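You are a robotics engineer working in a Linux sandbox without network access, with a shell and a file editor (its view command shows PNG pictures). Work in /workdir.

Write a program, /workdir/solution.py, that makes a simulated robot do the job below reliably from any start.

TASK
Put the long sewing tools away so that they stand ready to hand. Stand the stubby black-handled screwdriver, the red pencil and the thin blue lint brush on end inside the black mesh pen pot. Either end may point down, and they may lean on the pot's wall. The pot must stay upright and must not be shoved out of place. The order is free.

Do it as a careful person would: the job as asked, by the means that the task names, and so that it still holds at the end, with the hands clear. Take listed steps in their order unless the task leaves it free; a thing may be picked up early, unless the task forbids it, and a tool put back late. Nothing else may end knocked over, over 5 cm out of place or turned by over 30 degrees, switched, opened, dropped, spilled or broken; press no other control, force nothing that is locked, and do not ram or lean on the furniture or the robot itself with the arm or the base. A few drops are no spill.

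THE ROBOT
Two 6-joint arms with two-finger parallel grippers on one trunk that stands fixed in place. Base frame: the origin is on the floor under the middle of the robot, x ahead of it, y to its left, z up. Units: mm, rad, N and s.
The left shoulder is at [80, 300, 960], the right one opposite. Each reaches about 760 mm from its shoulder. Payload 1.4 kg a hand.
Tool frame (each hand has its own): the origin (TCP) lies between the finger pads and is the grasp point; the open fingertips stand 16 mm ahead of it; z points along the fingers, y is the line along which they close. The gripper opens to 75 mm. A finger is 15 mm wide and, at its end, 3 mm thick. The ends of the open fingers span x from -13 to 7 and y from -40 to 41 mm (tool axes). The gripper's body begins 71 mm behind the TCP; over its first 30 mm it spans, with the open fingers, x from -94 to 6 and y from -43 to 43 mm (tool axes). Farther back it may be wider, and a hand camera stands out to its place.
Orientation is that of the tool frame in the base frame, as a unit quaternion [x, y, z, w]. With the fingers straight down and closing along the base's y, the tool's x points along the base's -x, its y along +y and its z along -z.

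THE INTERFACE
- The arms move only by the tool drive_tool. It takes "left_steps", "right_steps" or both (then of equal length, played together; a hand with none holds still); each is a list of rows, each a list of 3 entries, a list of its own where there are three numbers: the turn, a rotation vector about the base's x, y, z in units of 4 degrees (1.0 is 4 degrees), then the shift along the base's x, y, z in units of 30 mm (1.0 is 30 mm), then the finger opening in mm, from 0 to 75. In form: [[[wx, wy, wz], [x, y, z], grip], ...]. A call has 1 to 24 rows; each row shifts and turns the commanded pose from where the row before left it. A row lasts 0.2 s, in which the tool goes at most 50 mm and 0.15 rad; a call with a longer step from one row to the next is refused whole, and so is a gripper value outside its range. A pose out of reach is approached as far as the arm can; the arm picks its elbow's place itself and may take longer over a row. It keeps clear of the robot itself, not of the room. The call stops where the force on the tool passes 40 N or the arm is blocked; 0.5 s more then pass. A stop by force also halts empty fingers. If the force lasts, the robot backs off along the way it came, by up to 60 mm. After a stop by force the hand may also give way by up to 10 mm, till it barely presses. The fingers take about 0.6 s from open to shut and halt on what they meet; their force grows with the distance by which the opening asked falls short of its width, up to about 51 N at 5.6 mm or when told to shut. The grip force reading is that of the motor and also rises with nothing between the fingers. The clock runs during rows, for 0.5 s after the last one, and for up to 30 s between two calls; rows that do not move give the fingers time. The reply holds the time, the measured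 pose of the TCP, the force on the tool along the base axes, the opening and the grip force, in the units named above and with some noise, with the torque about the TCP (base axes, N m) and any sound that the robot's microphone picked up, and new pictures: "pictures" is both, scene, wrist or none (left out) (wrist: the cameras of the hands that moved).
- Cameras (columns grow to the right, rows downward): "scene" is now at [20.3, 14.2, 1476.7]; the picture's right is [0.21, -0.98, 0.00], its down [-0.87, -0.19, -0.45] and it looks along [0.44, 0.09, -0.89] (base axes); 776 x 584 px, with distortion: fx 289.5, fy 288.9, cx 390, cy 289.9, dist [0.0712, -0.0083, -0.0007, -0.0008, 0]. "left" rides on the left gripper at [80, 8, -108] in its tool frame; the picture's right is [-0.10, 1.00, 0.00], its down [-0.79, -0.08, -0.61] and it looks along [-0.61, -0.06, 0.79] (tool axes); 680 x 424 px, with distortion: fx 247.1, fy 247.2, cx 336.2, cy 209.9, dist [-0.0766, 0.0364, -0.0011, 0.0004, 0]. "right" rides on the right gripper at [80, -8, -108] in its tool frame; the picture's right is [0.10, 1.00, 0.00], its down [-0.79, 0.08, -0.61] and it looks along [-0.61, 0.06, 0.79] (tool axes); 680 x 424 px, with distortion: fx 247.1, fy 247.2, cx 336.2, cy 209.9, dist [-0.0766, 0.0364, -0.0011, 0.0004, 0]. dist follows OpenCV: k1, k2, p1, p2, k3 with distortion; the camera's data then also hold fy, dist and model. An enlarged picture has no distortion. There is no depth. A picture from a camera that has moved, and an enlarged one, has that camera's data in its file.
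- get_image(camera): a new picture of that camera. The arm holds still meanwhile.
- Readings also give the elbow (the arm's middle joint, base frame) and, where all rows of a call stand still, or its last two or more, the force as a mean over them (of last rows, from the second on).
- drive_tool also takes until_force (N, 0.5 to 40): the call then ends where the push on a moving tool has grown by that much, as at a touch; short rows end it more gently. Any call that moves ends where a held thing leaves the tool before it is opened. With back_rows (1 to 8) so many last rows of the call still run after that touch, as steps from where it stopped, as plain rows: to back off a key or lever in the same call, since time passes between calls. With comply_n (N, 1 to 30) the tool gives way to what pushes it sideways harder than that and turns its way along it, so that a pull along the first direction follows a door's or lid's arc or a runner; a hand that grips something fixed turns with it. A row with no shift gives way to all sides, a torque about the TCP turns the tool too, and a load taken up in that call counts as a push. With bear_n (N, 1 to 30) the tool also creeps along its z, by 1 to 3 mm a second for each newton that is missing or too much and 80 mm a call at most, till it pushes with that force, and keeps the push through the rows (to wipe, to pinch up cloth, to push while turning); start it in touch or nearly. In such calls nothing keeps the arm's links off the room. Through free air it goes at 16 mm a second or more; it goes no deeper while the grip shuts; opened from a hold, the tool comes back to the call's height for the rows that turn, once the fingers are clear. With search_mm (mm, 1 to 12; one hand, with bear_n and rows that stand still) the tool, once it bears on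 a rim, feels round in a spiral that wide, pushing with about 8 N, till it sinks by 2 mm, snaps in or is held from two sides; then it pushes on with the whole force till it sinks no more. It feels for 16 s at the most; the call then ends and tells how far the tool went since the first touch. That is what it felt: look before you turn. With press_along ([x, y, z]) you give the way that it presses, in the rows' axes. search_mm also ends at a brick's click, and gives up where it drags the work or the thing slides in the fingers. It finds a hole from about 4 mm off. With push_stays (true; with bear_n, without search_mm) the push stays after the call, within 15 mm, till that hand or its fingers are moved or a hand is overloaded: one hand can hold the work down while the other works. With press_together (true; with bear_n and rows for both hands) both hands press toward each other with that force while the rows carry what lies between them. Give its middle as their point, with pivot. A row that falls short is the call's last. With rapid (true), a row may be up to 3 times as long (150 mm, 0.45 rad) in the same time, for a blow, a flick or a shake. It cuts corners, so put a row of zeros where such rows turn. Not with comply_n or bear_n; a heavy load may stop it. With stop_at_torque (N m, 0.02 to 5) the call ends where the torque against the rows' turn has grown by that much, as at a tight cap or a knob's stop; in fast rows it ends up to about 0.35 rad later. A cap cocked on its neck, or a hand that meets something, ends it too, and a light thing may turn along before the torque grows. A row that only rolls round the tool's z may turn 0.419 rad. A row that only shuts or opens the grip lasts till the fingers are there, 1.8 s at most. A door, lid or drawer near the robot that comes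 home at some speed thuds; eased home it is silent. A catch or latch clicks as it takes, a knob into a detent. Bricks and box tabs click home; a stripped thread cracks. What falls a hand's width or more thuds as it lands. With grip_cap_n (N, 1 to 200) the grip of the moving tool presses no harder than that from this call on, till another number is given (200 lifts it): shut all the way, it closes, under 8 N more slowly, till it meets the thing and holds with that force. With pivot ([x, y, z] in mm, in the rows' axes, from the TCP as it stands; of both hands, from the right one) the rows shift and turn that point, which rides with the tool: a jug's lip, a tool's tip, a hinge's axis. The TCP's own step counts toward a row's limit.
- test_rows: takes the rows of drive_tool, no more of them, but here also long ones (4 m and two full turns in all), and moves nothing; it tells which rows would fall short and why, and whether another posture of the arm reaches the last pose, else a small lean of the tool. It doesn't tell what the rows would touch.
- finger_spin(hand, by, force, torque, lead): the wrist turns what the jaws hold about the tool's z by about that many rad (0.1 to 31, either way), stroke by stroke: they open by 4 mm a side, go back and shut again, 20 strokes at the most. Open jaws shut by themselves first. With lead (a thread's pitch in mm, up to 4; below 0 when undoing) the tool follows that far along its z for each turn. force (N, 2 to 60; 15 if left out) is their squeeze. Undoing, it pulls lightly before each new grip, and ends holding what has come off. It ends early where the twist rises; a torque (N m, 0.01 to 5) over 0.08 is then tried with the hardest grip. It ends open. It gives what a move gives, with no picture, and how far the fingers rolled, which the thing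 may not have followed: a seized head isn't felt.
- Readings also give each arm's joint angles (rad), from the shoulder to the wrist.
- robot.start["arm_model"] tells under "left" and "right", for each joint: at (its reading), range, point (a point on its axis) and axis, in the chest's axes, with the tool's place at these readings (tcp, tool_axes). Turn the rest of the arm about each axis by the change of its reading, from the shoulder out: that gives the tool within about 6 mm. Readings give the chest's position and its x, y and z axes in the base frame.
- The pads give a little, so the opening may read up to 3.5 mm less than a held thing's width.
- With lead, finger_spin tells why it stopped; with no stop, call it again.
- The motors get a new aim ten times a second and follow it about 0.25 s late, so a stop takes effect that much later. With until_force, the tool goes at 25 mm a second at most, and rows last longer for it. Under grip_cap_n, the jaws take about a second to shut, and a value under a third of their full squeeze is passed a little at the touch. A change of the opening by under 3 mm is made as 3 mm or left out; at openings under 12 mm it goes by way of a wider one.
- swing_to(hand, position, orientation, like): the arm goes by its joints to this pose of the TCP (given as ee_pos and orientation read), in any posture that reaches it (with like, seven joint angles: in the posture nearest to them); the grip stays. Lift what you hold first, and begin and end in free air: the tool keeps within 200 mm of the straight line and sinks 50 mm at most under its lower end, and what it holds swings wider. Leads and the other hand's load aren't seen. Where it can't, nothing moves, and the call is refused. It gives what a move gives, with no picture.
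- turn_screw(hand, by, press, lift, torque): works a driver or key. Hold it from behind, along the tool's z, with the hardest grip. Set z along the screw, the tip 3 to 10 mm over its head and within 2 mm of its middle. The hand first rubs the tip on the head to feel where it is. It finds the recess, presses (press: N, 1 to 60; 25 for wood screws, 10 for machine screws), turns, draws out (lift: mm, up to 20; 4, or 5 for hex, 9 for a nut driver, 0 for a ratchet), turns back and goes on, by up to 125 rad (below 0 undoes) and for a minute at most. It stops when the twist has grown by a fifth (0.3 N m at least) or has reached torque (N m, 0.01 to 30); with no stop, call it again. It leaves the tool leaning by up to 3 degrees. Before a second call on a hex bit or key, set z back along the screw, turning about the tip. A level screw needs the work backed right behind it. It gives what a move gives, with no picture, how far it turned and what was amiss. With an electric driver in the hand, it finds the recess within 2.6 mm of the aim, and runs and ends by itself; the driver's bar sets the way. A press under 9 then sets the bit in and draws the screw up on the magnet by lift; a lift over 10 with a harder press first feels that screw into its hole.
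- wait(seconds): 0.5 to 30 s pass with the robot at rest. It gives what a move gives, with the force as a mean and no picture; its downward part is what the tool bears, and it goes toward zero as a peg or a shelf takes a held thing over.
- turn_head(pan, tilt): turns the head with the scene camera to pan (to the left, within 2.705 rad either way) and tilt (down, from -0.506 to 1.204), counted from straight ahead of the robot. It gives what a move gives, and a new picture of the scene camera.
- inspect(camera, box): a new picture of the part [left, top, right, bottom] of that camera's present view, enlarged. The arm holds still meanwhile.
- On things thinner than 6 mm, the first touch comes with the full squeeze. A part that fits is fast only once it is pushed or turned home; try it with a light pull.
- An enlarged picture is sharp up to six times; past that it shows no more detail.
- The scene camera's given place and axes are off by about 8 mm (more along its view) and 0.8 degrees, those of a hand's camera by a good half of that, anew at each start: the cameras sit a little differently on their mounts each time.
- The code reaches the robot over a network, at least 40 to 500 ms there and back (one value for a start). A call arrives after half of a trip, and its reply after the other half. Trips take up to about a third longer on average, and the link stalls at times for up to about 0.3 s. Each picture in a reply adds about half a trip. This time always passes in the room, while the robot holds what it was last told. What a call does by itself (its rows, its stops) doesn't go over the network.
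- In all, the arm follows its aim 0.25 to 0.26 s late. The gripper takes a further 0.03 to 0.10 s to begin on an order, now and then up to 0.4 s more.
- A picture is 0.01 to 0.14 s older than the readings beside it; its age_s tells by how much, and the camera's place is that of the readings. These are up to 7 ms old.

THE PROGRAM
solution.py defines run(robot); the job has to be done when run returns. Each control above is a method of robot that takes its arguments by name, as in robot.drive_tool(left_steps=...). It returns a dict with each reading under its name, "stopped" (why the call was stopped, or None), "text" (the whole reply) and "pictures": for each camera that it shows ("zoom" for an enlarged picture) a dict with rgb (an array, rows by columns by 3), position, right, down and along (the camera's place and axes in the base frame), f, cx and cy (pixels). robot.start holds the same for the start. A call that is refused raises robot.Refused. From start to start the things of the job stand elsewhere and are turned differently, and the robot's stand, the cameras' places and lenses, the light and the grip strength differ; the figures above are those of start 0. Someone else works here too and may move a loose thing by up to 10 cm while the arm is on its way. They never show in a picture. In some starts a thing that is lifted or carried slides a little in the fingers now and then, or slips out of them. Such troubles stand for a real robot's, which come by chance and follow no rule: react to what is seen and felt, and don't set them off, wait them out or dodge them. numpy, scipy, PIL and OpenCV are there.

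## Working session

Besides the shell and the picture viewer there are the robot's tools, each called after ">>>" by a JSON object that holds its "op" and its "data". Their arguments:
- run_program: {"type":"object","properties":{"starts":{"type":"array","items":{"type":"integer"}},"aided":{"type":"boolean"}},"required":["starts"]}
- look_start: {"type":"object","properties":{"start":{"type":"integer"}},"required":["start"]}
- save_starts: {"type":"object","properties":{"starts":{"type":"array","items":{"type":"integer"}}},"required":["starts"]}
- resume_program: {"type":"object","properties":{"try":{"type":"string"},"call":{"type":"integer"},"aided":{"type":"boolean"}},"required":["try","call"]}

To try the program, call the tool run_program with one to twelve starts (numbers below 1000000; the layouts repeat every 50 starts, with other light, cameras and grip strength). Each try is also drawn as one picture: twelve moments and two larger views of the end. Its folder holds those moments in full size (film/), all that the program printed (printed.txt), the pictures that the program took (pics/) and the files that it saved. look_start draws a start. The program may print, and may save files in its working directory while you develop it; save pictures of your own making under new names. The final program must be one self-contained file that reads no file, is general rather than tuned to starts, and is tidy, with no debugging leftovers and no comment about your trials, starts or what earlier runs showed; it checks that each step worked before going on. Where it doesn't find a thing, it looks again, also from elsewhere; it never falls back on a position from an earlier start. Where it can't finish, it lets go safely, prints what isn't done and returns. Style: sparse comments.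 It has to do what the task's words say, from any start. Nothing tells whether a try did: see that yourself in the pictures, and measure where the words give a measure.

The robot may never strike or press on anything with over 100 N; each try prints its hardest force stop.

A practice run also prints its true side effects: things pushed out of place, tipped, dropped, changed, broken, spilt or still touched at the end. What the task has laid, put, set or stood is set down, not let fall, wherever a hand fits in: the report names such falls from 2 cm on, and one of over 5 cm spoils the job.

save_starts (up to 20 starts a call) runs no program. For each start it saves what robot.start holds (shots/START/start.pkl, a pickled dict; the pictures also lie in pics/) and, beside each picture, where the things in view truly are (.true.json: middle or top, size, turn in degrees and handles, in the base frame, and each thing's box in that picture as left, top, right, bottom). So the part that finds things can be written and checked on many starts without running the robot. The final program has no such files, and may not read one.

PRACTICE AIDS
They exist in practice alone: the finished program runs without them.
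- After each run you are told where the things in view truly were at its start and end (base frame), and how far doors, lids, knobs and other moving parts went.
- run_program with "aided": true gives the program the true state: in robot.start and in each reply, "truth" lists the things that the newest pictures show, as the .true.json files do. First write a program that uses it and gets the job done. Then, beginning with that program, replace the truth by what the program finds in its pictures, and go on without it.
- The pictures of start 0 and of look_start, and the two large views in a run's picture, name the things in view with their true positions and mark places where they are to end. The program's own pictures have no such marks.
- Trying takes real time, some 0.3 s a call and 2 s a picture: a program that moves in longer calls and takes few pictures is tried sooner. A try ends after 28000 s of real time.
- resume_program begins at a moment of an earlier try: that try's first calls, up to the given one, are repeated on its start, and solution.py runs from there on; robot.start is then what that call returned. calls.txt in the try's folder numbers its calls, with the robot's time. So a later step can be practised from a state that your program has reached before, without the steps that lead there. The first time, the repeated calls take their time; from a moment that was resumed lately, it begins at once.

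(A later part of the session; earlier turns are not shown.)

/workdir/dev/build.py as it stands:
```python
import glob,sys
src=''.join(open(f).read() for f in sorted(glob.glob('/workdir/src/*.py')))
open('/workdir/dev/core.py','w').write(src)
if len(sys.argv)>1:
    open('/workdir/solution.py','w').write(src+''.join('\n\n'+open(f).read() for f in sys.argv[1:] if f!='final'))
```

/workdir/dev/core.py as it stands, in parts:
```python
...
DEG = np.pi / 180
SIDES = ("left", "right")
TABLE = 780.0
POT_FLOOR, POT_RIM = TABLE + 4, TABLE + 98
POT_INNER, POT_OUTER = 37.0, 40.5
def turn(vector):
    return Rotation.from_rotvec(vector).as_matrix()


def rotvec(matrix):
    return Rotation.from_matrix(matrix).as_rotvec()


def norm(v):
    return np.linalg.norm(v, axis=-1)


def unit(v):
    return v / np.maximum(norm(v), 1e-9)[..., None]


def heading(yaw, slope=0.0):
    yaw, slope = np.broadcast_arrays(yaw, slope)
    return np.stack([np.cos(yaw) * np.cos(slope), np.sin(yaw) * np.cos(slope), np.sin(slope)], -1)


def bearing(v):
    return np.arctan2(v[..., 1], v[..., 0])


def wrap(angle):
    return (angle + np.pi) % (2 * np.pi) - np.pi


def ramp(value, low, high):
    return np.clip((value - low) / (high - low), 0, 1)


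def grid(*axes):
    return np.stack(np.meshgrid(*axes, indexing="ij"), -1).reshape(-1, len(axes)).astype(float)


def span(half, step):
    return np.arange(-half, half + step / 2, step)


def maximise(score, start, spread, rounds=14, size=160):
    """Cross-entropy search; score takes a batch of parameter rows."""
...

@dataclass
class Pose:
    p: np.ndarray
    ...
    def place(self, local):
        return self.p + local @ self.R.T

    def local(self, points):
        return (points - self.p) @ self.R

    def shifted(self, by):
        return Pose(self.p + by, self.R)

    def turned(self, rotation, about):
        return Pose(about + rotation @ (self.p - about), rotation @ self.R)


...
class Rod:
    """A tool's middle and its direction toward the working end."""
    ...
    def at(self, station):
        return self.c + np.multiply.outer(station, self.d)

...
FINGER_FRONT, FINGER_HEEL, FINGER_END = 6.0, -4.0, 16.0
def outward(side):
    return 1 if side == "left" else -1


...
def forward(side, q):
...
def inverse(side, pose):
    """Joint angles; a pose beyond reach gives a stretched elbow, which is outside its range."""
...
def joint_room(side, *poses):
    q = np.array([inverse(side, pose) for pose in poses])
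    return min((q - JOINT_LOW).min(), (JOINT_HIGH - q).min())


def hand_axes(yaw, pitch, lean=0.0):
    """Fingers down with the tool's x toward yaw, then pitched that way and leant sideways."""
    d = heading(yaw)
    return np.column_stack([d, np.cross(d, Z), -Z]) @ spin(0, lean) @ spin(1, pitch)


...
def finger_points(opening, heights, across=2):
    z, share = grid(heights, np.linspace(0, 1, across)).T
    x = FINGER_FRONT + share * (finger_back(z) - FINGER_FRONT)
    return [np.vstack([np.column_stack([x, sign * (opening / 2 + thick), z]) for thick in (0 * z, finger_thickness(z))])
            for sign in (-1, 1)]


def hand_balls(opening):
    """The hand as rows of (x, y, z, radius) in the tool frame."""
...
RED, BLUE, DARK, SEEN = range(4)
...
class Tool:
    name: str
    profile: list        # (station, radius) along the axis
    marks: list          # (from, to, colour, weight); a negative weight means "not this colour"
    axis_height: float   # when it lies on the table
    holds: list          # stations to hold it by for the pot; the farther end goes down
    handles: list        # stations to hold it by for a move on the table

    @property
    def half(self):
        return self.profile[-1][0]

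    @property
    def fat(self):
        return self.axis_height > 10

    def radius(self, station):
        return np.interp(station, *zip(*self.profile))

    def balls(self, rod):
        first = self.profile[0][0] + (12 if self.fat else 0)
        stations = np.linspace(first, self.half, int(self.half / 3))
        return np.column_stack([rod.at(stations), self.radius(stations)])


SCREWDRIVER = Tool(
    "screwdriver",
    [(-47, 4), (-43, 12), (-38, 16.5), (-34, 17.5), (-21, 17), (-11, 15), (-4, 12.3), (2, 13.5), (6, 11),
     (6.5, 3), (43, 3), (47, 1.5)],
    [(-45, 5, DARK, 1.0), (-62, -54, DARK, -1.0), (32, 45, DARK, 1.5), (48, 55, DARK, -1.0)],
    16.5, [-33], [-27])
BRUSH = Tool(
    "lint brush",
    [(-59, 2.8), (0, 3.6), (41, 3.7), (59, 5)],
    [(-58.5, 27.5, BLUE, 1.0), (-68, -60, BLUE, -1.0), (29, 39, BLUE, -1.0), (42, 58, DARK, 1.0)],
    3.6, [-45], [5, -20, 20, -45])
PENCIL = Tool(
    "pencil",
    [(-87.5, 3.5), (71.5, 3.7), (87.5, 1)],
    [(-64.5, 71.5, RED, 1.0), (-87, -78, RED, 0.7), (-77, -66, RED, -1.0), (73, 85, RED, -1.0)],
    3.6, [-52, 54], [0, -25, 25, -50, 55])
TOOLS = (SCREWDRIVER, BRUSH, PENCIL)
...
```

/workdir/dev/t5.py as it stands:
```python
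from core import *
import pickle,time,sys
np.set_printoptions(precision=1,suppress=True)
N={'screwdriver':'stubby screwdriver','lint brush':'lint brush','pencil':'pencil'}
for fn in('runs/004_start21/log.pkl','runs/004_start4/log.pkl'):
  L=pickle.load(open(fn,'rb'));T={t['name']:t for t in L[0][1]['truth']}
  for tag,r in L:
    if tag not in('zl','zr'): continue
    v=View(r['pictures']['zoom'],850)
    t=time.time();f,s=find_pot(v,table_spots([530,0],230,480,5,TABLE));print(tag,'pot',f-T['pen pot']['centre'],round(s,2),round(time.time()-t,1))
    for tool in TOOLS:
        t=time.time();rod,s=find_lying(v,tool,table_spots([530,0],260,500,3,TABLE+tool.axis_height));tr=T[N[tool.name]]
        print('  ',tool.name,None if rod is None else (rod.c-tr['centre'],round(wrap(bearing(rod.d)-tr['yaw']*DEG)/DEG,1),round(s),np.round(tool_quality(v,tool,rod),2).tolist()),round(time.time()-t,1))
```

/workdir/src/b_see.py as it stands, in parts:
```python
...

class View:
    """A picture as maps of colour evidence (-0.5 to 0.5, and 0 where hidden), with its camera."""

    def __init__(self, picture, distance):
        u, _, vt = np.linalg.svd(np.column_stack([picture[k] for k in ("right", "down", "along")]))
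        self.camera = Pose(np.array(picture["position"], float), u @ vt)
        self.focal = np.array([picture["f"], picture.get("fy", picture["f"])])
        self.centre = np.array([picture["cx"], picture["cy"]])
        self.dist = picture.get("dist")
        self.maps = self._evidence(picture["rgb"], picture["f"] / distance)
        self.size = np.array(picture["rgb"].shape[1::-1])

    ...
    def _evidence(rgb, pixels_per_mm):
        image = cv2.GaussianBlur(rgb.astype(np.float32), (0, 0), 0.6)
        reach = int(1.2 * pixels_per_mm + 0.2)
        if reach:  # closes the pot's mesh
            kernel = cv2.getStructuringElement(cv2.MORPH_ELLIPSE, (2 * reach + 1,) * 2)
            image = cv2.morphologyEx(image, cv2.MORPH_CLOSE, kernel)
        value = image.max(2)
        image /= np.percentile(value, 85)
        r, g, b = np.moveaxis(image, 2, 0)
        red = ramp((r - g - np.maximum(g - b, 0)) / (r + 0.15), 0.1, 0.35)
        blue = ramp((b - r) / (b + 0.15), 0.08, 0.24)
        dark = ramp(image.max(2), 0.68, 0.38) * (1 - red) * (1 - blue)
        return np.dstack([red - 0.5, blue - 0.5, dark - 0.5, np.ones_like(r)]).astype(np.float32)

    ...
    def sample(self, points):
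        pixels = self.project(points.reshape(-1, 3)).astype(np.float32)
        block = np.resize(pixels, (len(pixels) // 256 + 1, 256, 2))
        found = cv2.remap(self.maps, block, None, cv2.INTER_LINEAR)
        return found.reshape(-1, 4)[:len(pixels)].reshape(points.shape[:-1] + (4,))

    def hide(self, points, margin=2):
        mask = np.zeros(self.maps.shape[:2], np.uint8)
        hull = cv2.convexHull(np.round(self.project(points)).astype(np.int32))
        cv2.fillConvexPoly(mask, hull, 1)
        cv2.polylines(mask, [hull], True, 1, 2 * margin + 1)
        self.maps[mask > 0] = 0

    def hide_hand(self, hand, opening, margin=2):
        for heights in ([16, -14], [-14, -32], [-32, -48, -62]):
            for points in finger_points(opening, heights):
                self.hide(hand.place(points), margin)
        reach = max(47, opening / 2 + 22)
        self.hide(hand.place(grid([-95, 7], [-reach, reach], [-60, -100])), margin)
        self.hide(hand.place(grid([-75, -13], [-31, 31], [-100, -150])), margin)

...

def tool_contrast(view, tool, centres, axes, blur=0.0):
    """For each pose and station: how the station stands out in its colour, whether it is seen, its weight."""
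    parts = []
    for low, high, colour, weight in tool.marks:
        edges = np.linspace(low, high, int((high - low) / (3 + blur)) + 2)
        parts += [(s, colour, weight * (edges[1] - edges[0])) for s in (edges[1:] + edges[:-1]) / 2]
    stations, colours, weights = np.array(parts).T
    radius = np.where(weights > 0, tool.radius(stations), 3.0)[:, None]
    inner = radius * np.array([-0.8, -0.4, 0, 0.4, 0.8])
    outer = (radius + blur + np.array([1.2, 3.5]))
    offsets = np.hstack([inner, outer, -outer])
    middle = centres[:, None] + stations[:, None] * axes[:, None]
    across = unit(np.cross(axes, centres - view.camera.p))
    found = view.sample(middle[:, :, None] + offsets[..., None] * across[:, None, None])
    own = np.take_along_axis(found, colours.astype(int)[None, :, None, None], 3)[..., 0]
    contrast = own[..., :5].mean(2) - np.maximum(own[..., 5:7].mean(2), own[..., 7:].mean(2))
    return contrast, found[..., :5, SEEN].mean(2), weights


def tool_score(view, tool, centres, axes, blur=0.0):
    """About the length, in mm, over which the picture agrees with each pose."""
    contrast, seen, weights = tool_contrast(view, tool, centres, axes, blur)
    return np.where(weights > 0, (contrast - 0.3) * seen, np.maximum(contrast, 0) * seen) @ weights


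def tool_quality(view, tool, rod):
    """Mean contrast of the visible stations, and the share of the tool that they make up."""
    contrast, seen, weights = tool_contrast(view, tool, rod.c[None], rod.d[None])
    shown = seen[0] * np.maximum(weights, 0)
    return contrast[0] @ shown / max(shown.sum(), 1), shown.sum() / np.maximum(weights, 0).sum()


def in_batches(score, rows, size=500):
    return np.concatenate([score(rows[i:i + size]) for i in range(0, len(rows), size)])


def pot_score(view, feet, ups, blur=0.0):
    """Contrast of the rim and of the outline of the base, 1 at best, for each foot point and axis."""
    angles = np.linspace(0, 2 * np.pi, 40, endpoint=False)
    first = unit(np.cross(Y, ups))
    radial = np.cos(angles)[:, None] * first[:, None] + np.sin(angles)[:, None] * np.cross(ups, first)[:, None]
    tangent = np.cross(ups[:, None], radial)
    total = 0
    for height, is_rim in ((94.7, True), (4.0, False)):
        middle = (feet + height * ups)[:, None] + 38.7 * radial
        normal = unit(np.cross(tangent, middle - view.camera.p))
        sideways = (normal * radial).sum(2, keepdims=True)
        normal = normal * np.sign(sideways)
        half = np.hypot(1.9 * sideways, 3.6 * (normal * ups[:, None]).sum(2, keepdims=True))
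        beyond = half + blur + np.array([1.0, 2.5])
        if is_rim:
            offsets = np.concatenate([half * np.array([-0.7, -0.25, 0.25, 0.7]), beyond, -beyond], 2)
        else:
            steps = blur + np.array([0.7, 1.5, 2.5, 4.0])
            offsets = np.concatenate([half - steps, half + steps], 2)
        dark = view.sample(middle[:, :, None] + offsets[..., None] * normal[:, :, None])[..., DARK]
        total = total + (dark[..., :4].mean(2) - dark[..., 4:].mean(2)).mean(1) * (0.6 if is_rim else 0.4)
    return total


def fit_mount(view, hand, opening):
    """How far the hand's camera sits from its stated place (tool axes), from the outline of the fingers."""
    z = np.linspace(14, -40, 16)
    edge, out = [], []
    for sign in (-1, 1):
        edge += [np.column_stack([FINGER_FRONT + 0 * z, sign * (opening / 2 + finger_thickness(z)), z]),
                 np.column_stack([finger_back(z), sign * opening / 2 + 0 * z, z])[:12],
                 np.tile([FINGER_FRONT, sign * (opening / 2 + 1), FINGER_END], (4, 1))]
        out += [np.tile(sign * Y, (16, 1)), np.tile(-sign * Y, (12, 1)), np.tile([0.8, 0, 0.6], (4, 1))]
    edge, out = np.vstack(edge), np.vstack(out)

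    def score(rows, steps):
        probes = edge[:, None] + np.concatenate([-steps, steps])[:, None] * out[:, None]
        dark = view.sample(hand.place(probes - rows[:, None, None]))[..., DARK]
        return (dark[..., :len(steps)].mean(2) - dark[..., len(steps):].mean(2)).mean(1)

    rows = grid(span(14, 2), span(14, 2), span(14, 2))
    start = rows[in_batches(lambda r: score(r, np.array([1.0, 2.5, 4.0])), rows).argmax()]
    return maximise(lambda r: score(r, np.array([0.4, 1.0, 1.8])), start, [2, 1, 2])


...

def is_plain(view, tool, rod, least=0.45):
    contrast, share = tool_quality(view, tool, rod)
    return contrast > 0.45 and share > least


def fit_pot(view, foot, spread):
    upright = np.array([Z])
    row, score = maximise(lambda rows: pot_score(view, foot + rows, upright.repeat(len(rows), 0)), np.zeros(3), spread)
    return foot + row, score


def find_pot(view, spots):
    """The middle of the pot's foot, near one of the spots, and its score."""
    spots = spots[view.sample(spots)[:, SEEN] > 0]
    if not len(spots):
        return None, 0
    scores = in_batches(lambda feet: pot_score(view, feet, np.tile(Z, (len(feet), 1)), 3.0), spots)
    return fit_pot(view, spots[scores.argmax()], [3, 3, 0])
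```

View /workdir/dev/t.png

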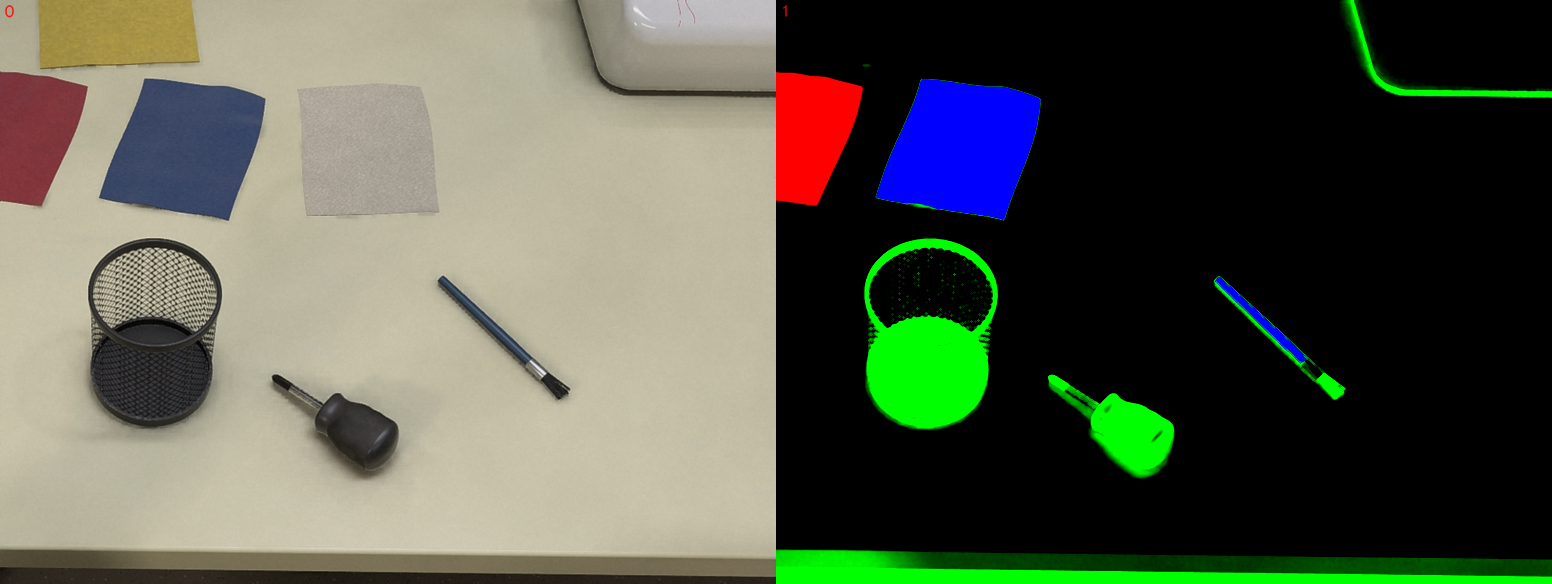

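```bash
cd /workdir && python3 - <<'E'
s=open('src/b_see.py').read()
s=s.replace("dark = ramp(image.max(2), 0.68, 0.38) * (1 - red) * (1 - blue)","dark = ramp(image.max(2), 0.72, 0.28) * (1 - red) * (1 - blue)")
s=s.replace('''class View:''','''def camera_of(picture):
    u, _, vt = np.linalg.svd(np.column_stack([picture[k] for k in ("right", "down", "along")]))
    return Pose(np.array(picture["position"], float), u @ vt)


class View:''')
s=s.replace('''        u, _, vt = np.linalg.svd(np.column_stack([picture[k] for k in ("right", "down", "along")]))
        self.camera = Pose(np.array(picture["position"], float), u @ vt)
''','''        self.camera = camera_of(picture)
''')
old=s[s.index("def tool_contrast"):s.index("def in_batches")]
new='''def tool_contrast(view, tool, centres, axes, blur=0.0):
    """For each pose and station: how the station stands out in its colour, whether it is seen, its weight."""
    parts = []
    for low, high, colour, weight in tool.marks:
        edges = np.linspace(low, high, int((high - low) / (3 + blur)) + 2)
        parts += [(s, colour, weight * (edges[1] - edges[0])) for s in (edges[1:] + edges[:-1]) / 2]
    stations, colours, weights = np.array(parts).T
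    radius = np.where(weights > 0, tool.radius(stations), 3.0)[:, None]
    inner = radius * np.array([-0.8, -0.4, 0, 0.4, 0.8])
    outer = radius * np.array([1.05, 1.3]) + blur + np.array([1.0, 2.5])
    offsets = np.hstack([inner, outer, -outer])
    middle = centres[:, None] + stations[:, None] * axes[:, None]
    across = unit(np.cross(axes, centres - view.camera.p))
    found = view.sample(middle[:, :, None] + offsets[..., None] * across[:, None, None])
    own = np.take_along_axis(found, colours.astype(int)[None, :, None, None], 3)[..., 0]
    contrast = np.sort(own[..., :5].mean(2, keepdims=True) - np.stack([own[..., 5:7].mean(2), own[..., 7:].mean(2)], 2))
    return np.maximum(contrast[..., 0], 0) + np.minimum(contrast[..., 1], 0), found[..., :5, SEEN].mean(2), weights


def tool_score(view, tool, centres, axes, blur=0.0):
    """About the length, in mm, over which the picture agrees with each pose."""
    contrast, seen, weights = tool_contrast(view, tool, centres, axes, blur)
    return ((contrast - 0.2 * (weights > 0)) * seen) @ weights


def tool_quality(view, tool, rod):
    """Mean contrast of the visible stations, and the share of the tool that they make up."""
    contrast, seen, weights = tool_contrast(view, tool, rod.c[None], rod.d[None])
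    shown = seen[0] * np.maximum(weights, 0)
    return contrast[0] @ shown / max(shown.sum(), 1), shown.sum() / np.maximum(weights, 0).sum()


'''
s=s.replace(old,new)
s=s[:s.index("def is_plain")]+'''def is_plain(view, tool, rod, least=0.45):
    contrast, share = tool_quality(view, tool, rod)
    return contrast > 0.38 and share > least


def fit_pot(view, foot, spread):
    row, score = maximise(lambda rows: pot_score(view, foot + rows), np.zeros(3), spread)
    return foot + row, score


def find_pot(view, spots):
    """The middle of the pot's foot, near one of the spots, and its score."""
    scores = in_batches(lambda feet: pot_score(view, feet, 3.0), spots)
    return fit_pot(view, spots[scores.argmax()], [3, 3, 3 if np.ptp(spots[:, 2]) else 0])


def hide_pot(view, foot):
    around = heading(np.arange(25) * 15 * DEG)
    view.hide(foot + np.vstack([POT_OUTER * around, POT_OUTER * around + 8 * Z]))
    for pair in zip(around, around[1:]):
        view.hide(foot + np.vstack([r * np.array(pair) + h * Z for r in (POT_INNER, POT_OUTER) for h in (91, 98)]))


def find_standing(view, tool, way, foot):
    """The tool as it leans in the pot with that end down (1: the working end), and its score."""
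    length, room = (81.0, POT_INNER - 17.5) if tool.fat else (2 * tool.half, POT_INNER - 3.5)

    def poses(rows):
        low = np.column_stack([rows[:, :2], np.full(len(rows), POT_FLOOR - TABLE)])
        aside = rows[:, 2:] - rows[:, :2]
        rise = np.minimum(np.sqrt(np.maximum(length ** 2 - norm(aside) ** 2, 1)), POT_RIM - POT_FLOOR)
        up = unit(np.column_stack([aside, rise]))
        return foot + low + tool.half * up, -way * up

    def score(rows, blur=0.0):
        outside = np.maximum(norm(rows[:, :2]) - POT_INNER + 2, 0) + np.maximum(norm(rows[:, 2:]) - room, 0)
        return tool_score(view, tool, *poses(rows), blur) - outside

    rows = grid(span(35, 5), span(35, 5), np.arange(0, 360, 8) * DEG)
    rows = np.column_stack([rows[:, :2], room * heading(rows[:, 2])[:, :2]])[norm(rows[:, :2]) < POT_INNER]
    row, best = maximise(score, rows[in_batches(lambda r: score(r, 2.0), rows).argmax()], [4, 4, 3, 3])
    return Rod(*(part[0] for part in poses(row[None]))), best


def fit_held(view, tool, rod, pad, across):
    """The pose of a held tool that may have slid along itself or tilted about the pads."""
    def poses(rows):
        axes = Rotation.from_rotvec(rows[:, 1:] * across).apply(rod.d)
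        return pad + ((rod.c - pad) @ rod.d + rows[:, :1]) * axes, axes

    def score(rows):
        return tool_score(view, tool, *poses(rows)) - 0.1 * np.abs(rows[:, 0]) - 0.3 * np.abs(rows[:, 1]) / DEG

    rows = grid(span(30, 1.5), span(24, 3) * DEG)
    row, best = maximise(score, rows[score(rows).argmax()], [1.5, 2 * DEG])
    return Rod(*(part[0] for part in poses(row[None]))), best


def fit_hanging(view, tool, rod):
    """The level shift that brings a carried tool to where the head sees it."""
    def score(rows, blur=0.0):
        axes = unit(rod.d + rows[:, 2:3] * X + rows[:, 3:] * Y)
        shifts = rows[:, :1] * X + rows[:, 1:2] * Y
        return (tool_score(view, tool, rod.c + shifts, axes, blur) - 0.01 * norm(shifts) ** 2
                - 0.1 * (norm(rows[:, 2:]) / DEG) ** 2)

    rows = grid(span(24, 2), span(24, 2), [0], [0])
    row, best = maximise(score, rows[score(rows, 1.5).argmax()], [2, 2, 2 * DEG, 2 * DEG])
    return Rod(rod.c + row[0] * X + row[1] * Y, unit(rod.d + row[2] * X + row[3] * Y)), best
'''
old=s[s.index("def pot_score"):s.index("def fit_mount")]
new='''def pot_score(view, feet, blur=0.0):
    """Contrast of the rim and of the outline of the base, 1 at best, for each foot point."""
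    radial = heading(np.arange(40) * 9 * DEG)
    total = 0
    for height, is_rim in ((94.7, True), (4.0, False)):
        middle = feet[:, None] + height * Z + 38.7 * radial
        normal = unit(np.cross(np.cross(Z, radial), middle - view.camera.p))
        sideways = (normal * radial).sum(2, keepdims=True)
        normal = normal * np.sign(sideways)
        half = np.hypot(1.9 * sideways, 3.6 * normal[..., 2:])
        beyond = half + blur + np.array([1.0, 2.5])
        if is_rim:
            offsets = np.concatenate([half * np.array([-0.7, -0.25, 0.25, 0.7]), beyond, -beyond], 2)
        else:
            steps = blur + np.array([0.7, 1.5, 2.5, 4.0])
            offsets = np.concatenate([half - steps, half + steps], 2)
        dark = view.sample(middle[:, :, None] + offsets[..., None] * normal[:, :, None])[..., DARK]
        total = total + (dark[..., :4].mean(2) - dark[..., 4:].mean(2)).mean(1) * (0.7 if is_rim else 0.3)
    return total


'''
s=s.replace(old,new)
open('src/b_see.py','w').write(s)
E
cat > src/c_plan.py <<'E'


# ---------------------------------------------------------------- planning

HOVER = 50.0


def placed(balls, pose):
    return np.column_stack([pose.place(balls[:, :3]), balls[:, 3]])


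def gap_between(these, those):
    if not len(these) or not len(those):
        return np.inf
    return (norm(these[:, None, :3] - those[:, :3]) - these[:, 3:] - those[:, 3]).min()


def gap_to_pot(balls, foot):
    return (np.maximum(norm(balls[:, :2] - foot[:2]) - POT_OUTER, balls[:, 2] - POT_RIM) - balls[:, 3]).min()


def gap_to_table(balls):
    return (balls[:, 2] - balls[:, 3]).min() - TABLE


@dataclass
class Scene:
    """What the head has seen."""
    foot: np.ndarray     # of the pot
    lying: dict          # tool: its rod
    standing: dict       # tool: its rod, counted from the pot's foot
    bare: object = None  # tells which points of the table are free

    def contents(self):
        return np.vstack([np.empty((0, 4))] + [tool.balls(Rod(rod.c + self.foot, rod.d))
                                               for tool, rod in self.standing.items()])

    def others(self, but):
        return np.vstack([np.empty((0, 4))] + [tool.balls(rod) for tool, rod in self.lying.items() if tool is not but])

    def pot_gap(self, balls):
        return min(gap_to_pot(balls, self.foot), gap_between(balls, self.contents()))


@dataclass
class Grasp:
    side: str
    tool: Tool
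    station: float
    way: int      # 1: the hand's x points to the tool's working end
    pitch: float
    lean: float = 0.0

    @property
    def opening(self):
        return 54.0 if self.tool.fat else 28.0

    @property
    def pad(self):
        """Where the tool's axis crosses the fingers."""
        corner = np.array([np.interp(self.pitch, [-0.2, 0.2], [FINGER_FRONT, FINGER_HEEL]), 0, FINGER_END])
        return corner + min(self.tool.axis_height, 8.0) * np.array([np.sin(self.pitch), 0, -np.cos(self.pitch)])

    def pose(self, rod):
        R = hand_axes(bearing(self.way * rod.d), self.pitch, self.lean)
        return Pose(rod.at(self.station) - R @ self.pad, R)

    def held(self):
        axis = self.way * np.array([np.cos(self.pitch), 0, np.sin(self.pitch)])
        return Rod(self.pad - self.station * axis, axis)

    def room(self, rod, height=HOVER):
        pose = self.pose(rod)
        return joint_room(self.side, pose.shifted(-8 * Z), pose.shifted(height * Z))

    def gap(self, rod, scene):
        """How clear the hand stays of the pot and, with a lesser demand, of the other tools."""
        balls = placed(hand_balls(self.opening), self.pose(rod))
        return min(scene.pot_gap(balls), gap_between(balls, scene.others(self.tool)) + 10)


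def pot_grasps(tool, sides):
    """Grasps from which the tool can go straight into the pot, the best first."""
    return [Grasp(side, tool, station, 1 if station < 0 else -1, pitch * DEG)
            for pitch in tool.pitches for station in tool.holds for side in sides]


def plan_pot_grasp(tool, rod, scene, sides, least_room=0.06, least_gap=18):
    def worth(grasp):
        return min(grasp.room(rod), 0.3) + grasp.pitch + min(grasp.gap(rod, scene), 50) / 200

    return max((grasp for grasp in pot_grasps(tool, sides)
                if grasp.room(rod) > least_room and grasp.gap(rod, scene) > least_gap), key=worth, default=None)


def free_lies(tool, rod, scene, sides):
    """Poses on the bare table from which the tool is easy to take for the pot, the nearest first."""
    rows = grid(np.arange(340, 620, 20), span(380, 20), np.arange(0, 360, 15) * DEG)
    centres, axes = np.column_stack([rows[:, :2], np.full(len(rows), rod.c[2])]), heading(rows[:, 2])
    along, aside = grid(span(tool.half + 25, 15), span(45, 15)).T
    free = scene.bare(centres[:, None] + along[:, None] * axes[:, None]
                      + aside[:, None] * np.cross(Z, axes)[:, None]).all(1)
    effort = norm(centres - rod.c) + 40 * np.abs(wrap(rows[:, 2] - bearing(rod.d)))
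    for i in np.flatnonzero(free)[np.argsort(effort[free])]:
        lie = Rod(centres[i], axes[i])
        if scene.pot_gap(tool.balls(lie)) > 50 and any(
                grasp.room(lie) > 0.2 and grasp.gap(lie, scene) > 50
                for grasp in pot_grasps(tool, sides) if grasp.pitch == tool.pitches[0] * DEG):
            yield lie


def plan_shift(tool, rod, scene, sides):
    """A grasp that reaches the tool where it lies, and a handier place for it."""
    def awkward(grasp):
        return (abs(grasp.lean) * (1 if tool.fat else 2.5) + 0.6 * abs(grasp.pitch - 0.1)
                + abs(grasp.station - tool.handles[0]) / 250 - min(grasp.room(rod), 0.25))

    grasps = [Grasp(side, tool, station, way, pitch * DEG, lean * DEG) for side, station, way, pitch, lean
              in itertools.product(SIDES, tool.handles, (1, -1), range(-36, 25, 6), range(-28, 29, 4))]
    grasps = sorted((grasp for grasp in grasps if grasp.room(rod) > 0.06), key=awkward)
    lies = None
    for grasp in grasps:
        if grasp.gap(rod, scene) > 18:
            lies = lies or list(itertools.islice(free_lies(tool, rod, scene, sides), 300))
            for lie in lies:
                if grasp.room(lie) > 0.1 and grasp.gap(lie, scene) > 40:
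                    return grasp, lie
    return None, None


@dataclass
class Entry:
    """How a held tool goes into the pot."""
    yaw: float          # where the fingers point
    R: np.ndarray
    end: np.ndarray     # the lower end, in the tool frame
    spot: np.ndarray    # where that end meets the floor, from the pot's foot
    down: np.ndarray    # the way in

    def aim(self, foot, height):
        """Where the lower end is while it is that high over the pot's floor."""
        return foot + self.spot + height * self.down / self.down[2]

    def pose(self, foot, height):
        return Pose(self.aim(foot, height) - self.R @ self.end, self.R)


def pointing(yaw, slant):
    """The hand with its fingers that far from straight down, toward yaw, and its camera below."""
    return hand_axes(yaw + np.pi, -slant)


def lower_end(tool, held):
    way = 1 if held.d[0] > 0 else -1
    return way, held.at(way * tool.half)


def viewpoint(yaw, end, foot):
    """A pose short of the pot, with the tool above its contents, from which the hand's camera sees the rim."""
    R = pointing(yaw, 42 * DEG)
    height = POT_RIM + 45 - (R @ end)[2]
    return Pose(foot * (X + Y) + height * Z - 0.8 * (height - POT_RIM - 50) * heading(yaw), R)


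def plan_heading(side, tool, held, foot, eye):
    """Where the fingers can point at the pot, with the head's view of it left free; None if out of reach."""
    way, end = lower_end(tool, held)
    upright = np.arccos(way * held.d[2])

    def worth(yaw):
        poses = [viewpoint(yaw, end, foot)]
        for lean, height in itertools.product((0, 0.25), (0, 130)):
            R = pointing(yaw, min(upright - lean, 50 * DEG if tool.fat else 75 * DEG))
            poses.append(Pose(foot + height * Z - R @ end, R))
        room = joint_room(side, *poses)
        aside = -outward(side) * wrap(yaw - bearing(foot - eye))
        return min(room, 0.35) - 0.5 * abs(aside - 65 * DEG) if room > 0.05 else -np.inf

    yaw = max(-outward(side) * np.arange(0, 121, 5) * DEG, key=worth)
    return yaw if worth(yaw) > -np.inf else None


def plan_entry(tool, held, yaw, scene, avoid=()):
    """The lean and the spot on the floor that keep the tool and the hand clearest of pot and contents."""
    way, end = lower_end(tool, held)
    upright = np.arccos(way * held.d[2])
    floor = (POT_FLOOR - TABLE) * Z
    if tool.fat:
        R = pointing(yaw, np.clip(50 * DEG, upright - 24 * DEG, upright - 10 * DEG))
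        handle = R @ (held.at(-33 * way) - end)
        return Entry(yaw, R, end, floor + 10 * heading(yaw) - handle * (X + Y), -Z)
    contents, hand = scene.contents(), hand_balls(20)
    spots = grid(span(28, 4), span(28, 4), [floor[2]])
    options = []
    for lean in np.array([0, 7, 14]) * DEG:
        R = pointing(yaw, min(upright - lean, 75 * DEG))
        for spot in spots[norm(spots[:, :2]) <= 28]:
            entry = Entry(yaw, R, end, spot, R @ held.d * way)
            line = entry.aim(scene.foot, np.arange(0, 125, 6.0)[:, None])
            wall = POT_INNER - 4 - norm(line[:17, :2] - scene.foot[:2]) + np.linspace(8, 0, 17)
            balls = placed(hand, entry.pose(scene.foot, 0))
            clear = [wall.min(), gap_between(np.column_stack([line, np.full(len(line), 4)]), contents) + 3,
                     gap_between(balls, contents) + 5, gap_to_table(balls) - 10]
            clear += [norm(line[14] - scene.foot - point) for point in avoid]
            options.append((min(clear) + 0.1 * wall.min(), entry))
    return max(options, key=lambda option: option[0])[1]
E
cat > src/d_arm.py <<'E'


# ---------------------------------------------------------------- moving

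class Setback(Exception):
    """A step went wrong; the job goes on from a fresh look."""


class Arm:
    def __init__(self, robot, side):
        self.robot, self.side = robot, side
        self._read(robot.start)
        self.command, self.grip = self.pose, 75.0
        camera = camera_of(robot.start["pictures"][side])
        self.lens = Pose(self.pose.local(camera.p), self.pose.R.T @ camera.R)
        self.mount, self.mount_score = np.zeros(3), 0.3
        self.bias = np.zeros(3)  # its readings less the head's, for the same place on the table
        self.tool = self.held = None

    def _read(self, reply):
        self.pose = Pose(np.array(reply[f"{self.side}_ee_pos"], float),
                         Rotation.from_quat(reply[f"{self.side}_orientation"]).as_matrix())
        self.opening = reply[f"{self.side}_width"]

    def balls(self):
        hand = hand_balls(self.opening)
        return np.vstack([hand, self.tool.balls(self.held)]) if self.tool else hand

    def is_holding(self):
        return self.tool is not None and (24 < self.opening < 40 if self.tool.fat else 1.0 < self.opening < 12)

    def follow(self, poses):
        for first in range(0, len(poses), 24):
            rows = []
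            for pose in poses[first:first + 24]:
                rows.append([(rotvec(pose.R @ self.command.R.T) / (4 * DEG)).tolist(),
                             ((pose.p - self.command.p) / 30).tolist(), float(self.grip)])
                self.command = pose
            reply = self.robot.drive_tool(**{f"{self.side}_steps": rows})
            self._read(reply)
            if reply["stopped"]:
                self.command = self.pose
            if self.tool and not self.is_holding():
                name, self.tool = self.tool.name, None
                raise Setback(f"the {name} left the fingers")
            if reply["stopped"]:
                raise Setback(reply["stopped"])

    def set_grip(self, opening):
        self.grip = opening
        self.follow([self.command] * 2)

    def line(self, goal, step=12.0):
        start = self.command
        rotation = rotvec(goal.R @ start.R.T)
        count = int(max(norm(goal.p - start.p) / step, norm(rotation) / 0.06)) + 1
        self.follow([Pose(start.p + share * (goal.p - start.p), turn(share * rotation) @ start.R)
                     for share in np.arange(1, count + 1) / count])

    def shift(self, by, step=12.0):
        self.line(self.command.shifted(by), step)

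    def travel(self, goal, scene=None):
        """Goes by the joints, arching as high as it takes to clear the table and the pot."""
        start, stop = inverse(self.side, self.command), inverse(self.side, goal)
        balls = self.balls()

        def path(arch, shares):
            joints = start + shares[:, None] * (stop - start)
            joints[:, 1] -= arch * np.sin(np.pi / 2 * np.minimum(4 * np.minimum(shares, 1 - shares), 1))
            return [forward(self.side, q) for q in joints]

        def gap(pose):
            there = placed(balls, pose)
            return min(gap_to_table(there) + 10, scene.pot_gap(there - np.append(self.bias, 0)) if scene else np.inf)

        def shortfall(arch):
            shares = np.linspace(0, 1, 31)
            gaps = np.array([gap(pose) for pose in path(arch, shares)])
            wanted = np.minimum(40, np.minimum(gaps[0] + 120 * shares, gaps[-1] + 120 * (1 - shares)) - 4)
            return max((wanted - gaps).max(), 0) + arch

        arch = min(np.arange(0, 0.9, 0.1), key=shortfall)
        fine = np.linspace(0, 1, 121)
        poses = path(arch, fine)
        rows = np.cumsum([0] + [max(norm(b.p - a.p) / 28, norm(rotvec(b.R @ a.R.T)) / 0.1, np.abs(stop - start).max() / 11)
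                                for a, b in zip(poses, poses[1:])])
        count = int(rows[-1]) + 3
        pace = np.minimum(np.minimum(np.arange(1, count + 1), np.arange(count, 0, -1)), 3) / 3
        done = np.cumsum(pace) / pace.sum() * rows[-1]
        self.follow(path(arch, np.interp(done, rows, fine)))

    def reach(self, goal, point, tolerance=2.0, tries=5):
        """Moves straight until the readings show that point of the hand at its goal."""
        for attempt in range(tries):
            error = goal.place(point) - self.pose.place(point)
            rotation = rotvec(goal.R @ self.pose.R.T) * (attempt < 2)
            if norm(error) < tolerance and norm(rotation) < 2 * DEG:
                return
            self.line(self.command.turned(turn(rotation), self.command.place(point)).shifted(error))

    def lower(self, point, aim, height, step=4.0):
        """Brings the point down along aim(z) to that height; True if something bears the hand before."""
        stalled = 0.0
        while stalled < 7:
            here = self.pose.place(point)
            if here[2] < height + 1:
                return False
            drop = min(step, max(here[2] - height, 3))
            drift = (aim(here[2]) - here) * (X + Y) * (0.6 if stalled < 3 else 0)
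            self.shift(aim(here[2] - drop) - aim(here[2]) + np.clip(drift, -3, 3))
            sunk = here[2] - self.pose.place(point)[2]
            stalled = stalled + drop - max(sunk, 0) if sunk < 0.4 * drop else 0.0
            stalled *= sunk < 0.4 * drop
        return True

    def fingertip_level(self):
        return self.pose.place(np.vstack(finger_points(self.opening, [FINGER_END])))[:, 2].min()

    def look(self, distance, calibrate=False):
        view = View(self.robot.get_image(camera=self.side)["pictures"][self.side], distance)
        view.camera = Pose(self.pose.place(self.lens.p), self.pose.R @ self.lens.R)
        if calibrate:
            mount, score = fit_mount(view, self.pose, self.opening)
            if score > self.mount_score:
                self.mount, self.mount_score = mount, score
        view.camera = view.camera.shifted(self.pose.R @ self.mount)
        view.hide_hand(self.pose, self.opening)
        return view

    def parking(self):
        return Pose(np.array([230.0, 470.0 * outward(self.side), 1000.0]),
                    hand_axes(np.pi + 40 * DEG * outward(self.side), -10 * DEG))
E
python3 - <<'E'
s=open('/workdir/src/a_geo.py').read()
s=s.replace("@dataclass\nclass Tool:","@dataclass(eq=False)\nclass Tool:")
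s=s.replace("""    handles: list        # stations to hold it by for a move on the table
""","""    pitches: list        # of the hand for such a hold, in degrees, the best first
    handles: list        # stations to hold it by for a move on the table, the best first
""")
s=s.replace("16.5, [-33], [-27])","16.5, [-32], [25, 20], [-27])").replace("3.6, [-45], [5, -20, 20, -45])","3.6, [-45], [25, 18, 10], [5, -20, 20, -45])").replace("3.6, [-52, 54], [0, -25, 25, -50, 55])","3.6, [-52, 54], [25, 18, 10, 2], [0, -25, 25, -50, 55])")
open('/workdir/src/a_geo.py','w').write(s)
s=open('/workdir/src/d_arm.py').read()
s=s.replace("            stalled *= sunk < 0.4 * drop\n","")
open('/workdir/src/d_arm.py','w').write(s)
E
cat > dev/t8.py <<'E'
from core import *
import json,time
N={'stubby screwdriver':SCREWDRIVER,'lint brush':BRUSH,'pencil':PENCIL}
eye=np.array([33,0,1488.])
for i in range(30):
    T={t['name']:t for t in json.load(open(f'shots/{i}/pics/000_scene.true.json'))['things']}
    foot=np.array(T['pen pot']['centre'][:2]+[TABLE]);edge=T['marking chalk']['centre'][0]-373
    sc=Scene(foot,{N[n]:Rod(np.array(T[n]['centre'][:2]+[TABLE+N[n].axis_height]),heading(T[n]['yaw']*DEG)) for n in N},{})
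    o=[];t0=time.time()
    for tool in TOOLS:
        oth=sc.others(tool)[::4]
        sc.bare=lambda p:(p[...,0]>edge)&(p[...,0]<edge+315)&(p[...,1]<400)&(norm(p[...,:2]-foot[:2])>45)&np.all([norm(p[...,:2]-b[:2])>b[3]+8 for b in oth]+[p[...,0]>0],0)
        ys={s:plan_heading(s,tool,pot_grasps(tool,[s])[0].held(),foot,eye) for s in SIDES};sides=[s for s in SIDES if ys[s] is not None]
        rod=sc.lying[tool];g=plan_pot_grasp(tool,rod,sc,sides)
        if g: o.append(f'{g.side[0]} p{g.pitch/DEG:.0f} y{(ys[g.side]-bearing(foot-eye))/DEG:.0f}'.ljust(34))
        else:
            g,lie=plan_shift(tool,rod,sc,sides)
            o.append(('NONE' if g is None else f'SHIFT {g.side[0]} s{g.station} p{g.pitch/DEG:.0f} l{g.lean/DEG:.0f} d{norm(lie.c-rod.c):.0f} t{wrap(bearing(lie.d)-bearing(rod.d))/DEG:.0f}').ljust(34))
        del sc.lying[tool]
    print(str(i).ljust(2),*o,len(sides),round(time.time()-t0))
print(inverse('left',Pose(np.array([230.0, 470.0, 1000.0]),hand_axes(np.pi + 40 * DEG, -10 * DEG))))
E
python3 dev/build.py && python3 dev/t5.py && python3 dev/t8.py
```

```text
zl pot [ 23.3  -6.9 -49. ] 0.46 1.3
   screwdriver None 0.4
   lint brush None 0.7
   pencil (array([26.4, -3.5, -0.4]), np.float64(-1.4), 101, [0.91, 1.0]) 1.2
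zr pot [ 23.4  -6.9 -49. ] 0.46 1.1
   screwdriver (array([18. , -5.1,  0.5]), np.float64(1.3), 26, [0.58, 1.0]) 0.4
   lint brush (array([ 20.9, -10.5,  -0.4]), np.float64(-1.5), 67, [0.86, 1.0]) 0.8
   pencil None 0.7
zl pot [ -6.2  -7.4 -49. ] 0.57 1.0
   screwdriver (array([130.5, 118.9,   0.5]), np.float64(107.5), 7, [0.39, 0.6]) 0.4
   lint brush None 0.8
   pencil (array([-5.8, -4.8, -0.4]), np.float64(-0.2), 108, [0.96, 1.0]) 1.1
zr pot [ -6.4  -7.3 -49. ] 0.57 1.0
   screwdriver (array([-12. ,  -6.1,   0.5]), np.float64(-0.8), 47, [0.87, 1.0]) 0.4
   lint brush (array([-6.6, -7.6, -0.4]), np.float64(0.6), 70, [0.89, 1.0]) 0.8
   pencil None 0.5
Still running in the background as job /tmp/bash_jobs.1000/a76b8a14df37 (pid 1838).
```

```bash
cat /tmp/bash_jobs.1000/a76b8a14df37/stdout | tail -30; kill -- -$(cat /tmp/bash_jobs.1000/a76b8a14df37/pid); cd /workdir; cat > dev/t9.py <<'E'
from core import *
import timeit
g=Grasp('left',PENCIL,-52,1,0.4);rod=Rod(np.array([500,200,784.]),X*1.0);sc=Scene(np.array([500,0,780.]),{BRUSH:rod,SCREWDRIVER:rod},{})
print(timeit.timeit(lambda:g.room(rod),number=200)/200,timeit.timeit(lambda:g.gap(rod,sc),number=200)/200,timeit.timeit(lambda:g.pose(rod),number=200)/200)
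E
python3 dev/t9.py
```

```text
zl pot [ 23.3  -6.9 -49. ] 0.46 1.3
   screwdriver None 0.4
   lint brush None 0.7
   pencil (array([26.4, -3.5, -0.4]), np.float64(-1.4), 101, [0.91, 1.0]) 1.2
zr pot [ 23.4  -6.9 -49. ] 0.46 1.1
   screwdriver (array([18. , -5.1,  0.5]), np.float64(1.3), 26, [0.58, 1.0]) 0.4
   lint brush (array([ 20.9, -10.5,  -0.4]), np.float64(-1.5), 67, [0.86, 1.0]) 0.8
   pencil None 0.7
zl pot [ -6.2  -7.4 -49. ] 0.57 1.0
   screwdriver (array([130.5, 118.9,   0.5]), np.float64(107.5), 7, [0.39, 0.6]) 0.4
   lint brush None 0.8
   pencil (array([-5.8, -4.8, -0.4]), np.float64(-0.2), 108, [0.96, 1.0]) 1.1
zr pot [ -6.4  -7.3 -49. ] 0.57 1.0
   screwdriver (array([-12. ,  -6.1,   0.5]), np.float64(-0.8), 47, [0.87, 1.0]) 0.4
   lint brush (array([-6.6, -7.6, -0.4]), np.float64(0.6), 70, [0.89, 1.0]) 0.8
   pencil None 0.5
0.00011320994000016071 0.00040397858000005725 3.8746600000649775e-05
```

```bash
cd /workdir; cat > dev/t9.py <<'E'
from core import *
for tool in (SCREWDRIVER,):
  g=pot_grasps(tool,['right'])[0]
  print('yaw from outward:',*[f'{a:5d}' for a in range(0,181,15)])
  for r in range(280,561,30):
    print(r,' '*13,*['%5.2f'%g.room(Rod(np.array([60+r,-300,796.5])-heading(a*DEG)*g.station,heading(a*DEG))) for a in range(0,181,15)])
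print(inverse('left',Pose(np.array([230.0, 470.0, 1000.0]),hand_axes(np.pi + 40 * DEG, -10 * DEG))))
for a in(90,105,120): print(inverse('right',g.pose(Rod(np.array([460,-300,796.5])-heading(a*DEG)*g.station,heading(a*DEG))).shifted(50*Z)))
E
python3 dev/t9.py
```

```text
yaw from outward:     0    15    30    45    60    75    90   105   120   135   150   165   180
280               -1.08 -0.69 -0.31  0.05  0.37  0.65  0.66  0.53  0.42  0.32  0.25  0.21  0.19
310               -1.08 -0.71 -0.35 -0.00  0.32  0.61  0.63  0.49  0.36  0.25  0.17  0.12  0.10
340               -1.08 -0.73 -0.38 -0.04  0.28  0.57  0.59  0.43  0.29  0.17  0.07  0.01 -0.01
370               -1.08 -0.74 -0.40 -0.07  0.25  0.54  0.54  0.37  0.20  0.06 -0.07 -0.16 -0.19
400               -1.08 -0.75 -0.42 -0.10  0.22  0.52  0.48  0.28  0.09 -0.11 -0.38 -0.40 -0.41
430               -1.08 -0.76 -0.44 -0.12  0.20  0.49  0.41  0.17 -0.10 -0.34 -0.37 -0.39 -0.40
460               -1.08 -0.77 -0.45 -0.13  0.18  0.47  0.30 -0.01 -0.27 -0.33 -0.36 -0.38 -0.39
490               -1.08 -0.77 -0.46 -0.15  0.16  0.46  0.15 -0.19 -0.26 -0.31 -0.35 -0.38 -0.38
520               -1.08 -0.78 -0.47 -0.16  0.14  0.34 -0.15 -0.18 -0.25 -0.31 -0.34 -0.37 -0.38
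550               -1.08 -0.78 -0.48 -0.17  0.13 -0.15 -0.15 -0.16 -0.24 -0.30 -0.34 -0.36 -0.37
[ 0.78045448 -0.11111767  1.83505239  1.24370421 -0.01427954  0.08107763]
[-0.27600974  0.71511798  1.49960784  1.05326685  0.41875395  1.2678935 ]
[-0.24958665  0.85182659  1.26067871  1.25344993  0.37745031  1.01638342]
[-0.21164556  0.9937873   1.00289617  1.44805316  0.3188155   0.78644815]
```

```bash
cd /workdir; python3 - <<'E'
s=open('src/c_plan.py').read()
old=s[s.index("    lies = None\n"):s.index("    return None, None")]
new='''    lies = list(itertools.islice(free_lies(tool, rod, scene, sides), 200))
    for grasp in grasps:
        if grasp.gap(rod, scene) > 18:
            for lie in lies:
                if grasp.room(lie) > 0.1 and grasp.gap(lie, scene) > 40:
                    return grasp, lie
'''
open('src/c_plan.py','w').write(s.replace(old,new))
s=open('dev/t8.py').read()
old=s[s.index("        oth="):s.index("        ys=")]
new='''        m=np.zeros((1000,1200),np.uint8);m[int(edge):int(edge)+315,:1000]=1;cv2.circle(m,(int(foot[1]+600),int(foot[0])),45,0,-1)
        for b in sc.others(tool): cv2.circle(m,(int(b[1]+600),int(b[0])),int(b[3]+5),0,-1)
        sc.bare=lambda p:m[p[...,0].astype(int),p[...,1].astype(int)+600]>0
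'''
open('dev/t8.py','w').write(s.replace(old,new))
E
python3 dev/build.py; timeout 400 python3 -u dev/t8.py
```

```text
0  SHIFT r s-27 p0 l0 d9 t-50         SHIFT r s5 p-36 l20 d216 t-3       SHIFT l s0 p6 l28 d79 t23          1 3
1  SHIFT r s-27 p0 l0 d11 t-88        SHIFT r s5 p-6 l0 d5 t-22          SHIFT l s0 p6 l0 d11 t-137         1 3
2  NONE                               NONE                               NONE                               0 2
3  l p25 y-37                         SHIFT r s5 p-18 l0 d78 t-93        NONE                               0 1
4  SHIFT r s-27 p6 l0 d15 t113        l p25 y-63                         l p25 y-63                         2 1
5  r p25 y63                          SHIFT r s5 p-36 l0 d170 t24        SHIFT l s0 p-12 l0 d19 t-30        2 2
6  SHIFT r s-27 p6 l0 d20 t-39        SHIFT r s5 p6 l-16 d102 t-9        SHIFT l s0 p-18 l0 d12 t-67        2 3
7  SHIFT r s-27 p0 l0 d9 t41          SHIFT r s20 p-24 l0 d154 t27       l p25 y-65                         2 2
8  r p25 y37                          NONE                               NONE                               0 1
9  SHIFT r s-27 p6 l0 d1 t42          SHIFT r s20 p-12 l0 d93 t-33       l p25 y-61                         2 2
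10 r p25 y65                          SHIFT r s20 p-6 l0 d8 t77          SHIFT l s0 p-6 l0 d56 t-31         2 2
11 SHIFT r s-27 p-30 l0 d43 t28       r p25 y42                          NONE                               0 1
12 r p25 y44                          SHIFT r s5 p6 l12 d56 t-36         NONE                               0 2
13 r p25 y65                          r p10 y65                          l p25 y-40                         2 0
14 SHIFT r s-27 p0 l0 d12 t-63        SHIFT r s5 p-24 l0 d24 t105        SHIFT l s0 p-12 l0 d32 t17         2 3
15 SHIFT r s-27 p6 l0 d61 t37         SHIFT r s5 p-30 l0 d71 t56         SHIFT l s0 p18 l12 d56 t9          2 3
16 r p20 y66                          SHIFT r s5 p6 l0 d51 t40           SHIFT l s0 p6 l0 d16 t-25          2 2
17 SHIFT r s-27 p-24 l0 d64 t85       SHIFT r s20 p-6 l4 d156 t101       SHIFT l s0 p-24 l0 d23 t-51        1 3
18 SHIFT r s-27 p6 l0 d8 t-54         SHIFT l s5 p18 l0 d17 t127         SHIFT l s0 p-6 l0 d18 t76          1 3
19 r p25 y63                          r p25 y63                          SHIFT l s0 p-12 l0 d2 t-76         2 1
20 r p25 y56                          SHIFT r s5 p6 l12 d40 t-33         SHIFT l s0 p-6 l0 d10 t52          1 2
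21 SHIFT r s-27 p-18 l0 d42 t26       SHIFT r s5 p0 l0 d4 t-126          l p25 y-63                         2 2
22 r p25 y67                          SHIFT r s5 p12 l-8 d130 t36        l p25 y-63                         2 1
23 r p25 y64                          r p25 y64                          SHIFT l s0 p-18 l0 d343 t18        1 1
24 r p25 y48                          SHIFT r s5 p6 l0 d9 t41            l p2 y-67                          1 1
25 r p25 y54                          SHIFT r s5 p6 l0 d2 t-78           l p25 y-66                         1 1
26 SHIFT r s-27 p6 l28 d192 t-47      SHIFT r s20 p-18 l0 d66 t-104      SHIFT l s0 p6 l-12 d54 t40         2 3
27 SHIFT r s-27 p-24 l0 d43 t-79      SHIFT r s5 p6 l24 d65 t-25         SHIFT l s-25 p6 l-8 d65 t43        2 3
28 SHIFT r s-27 p6 l0 d55 t21         SHIFT r s5 p6 l0 d32 t33           l p25 y-67                         2 2
29 SHIFT l s-27 p-6 l0 d35 t-27       r p25 y41                          NONE                               0 1
[ 0.78045448 -0.11111767  1.83505239  1.24370421 -0.01427954  0.08107763]
```

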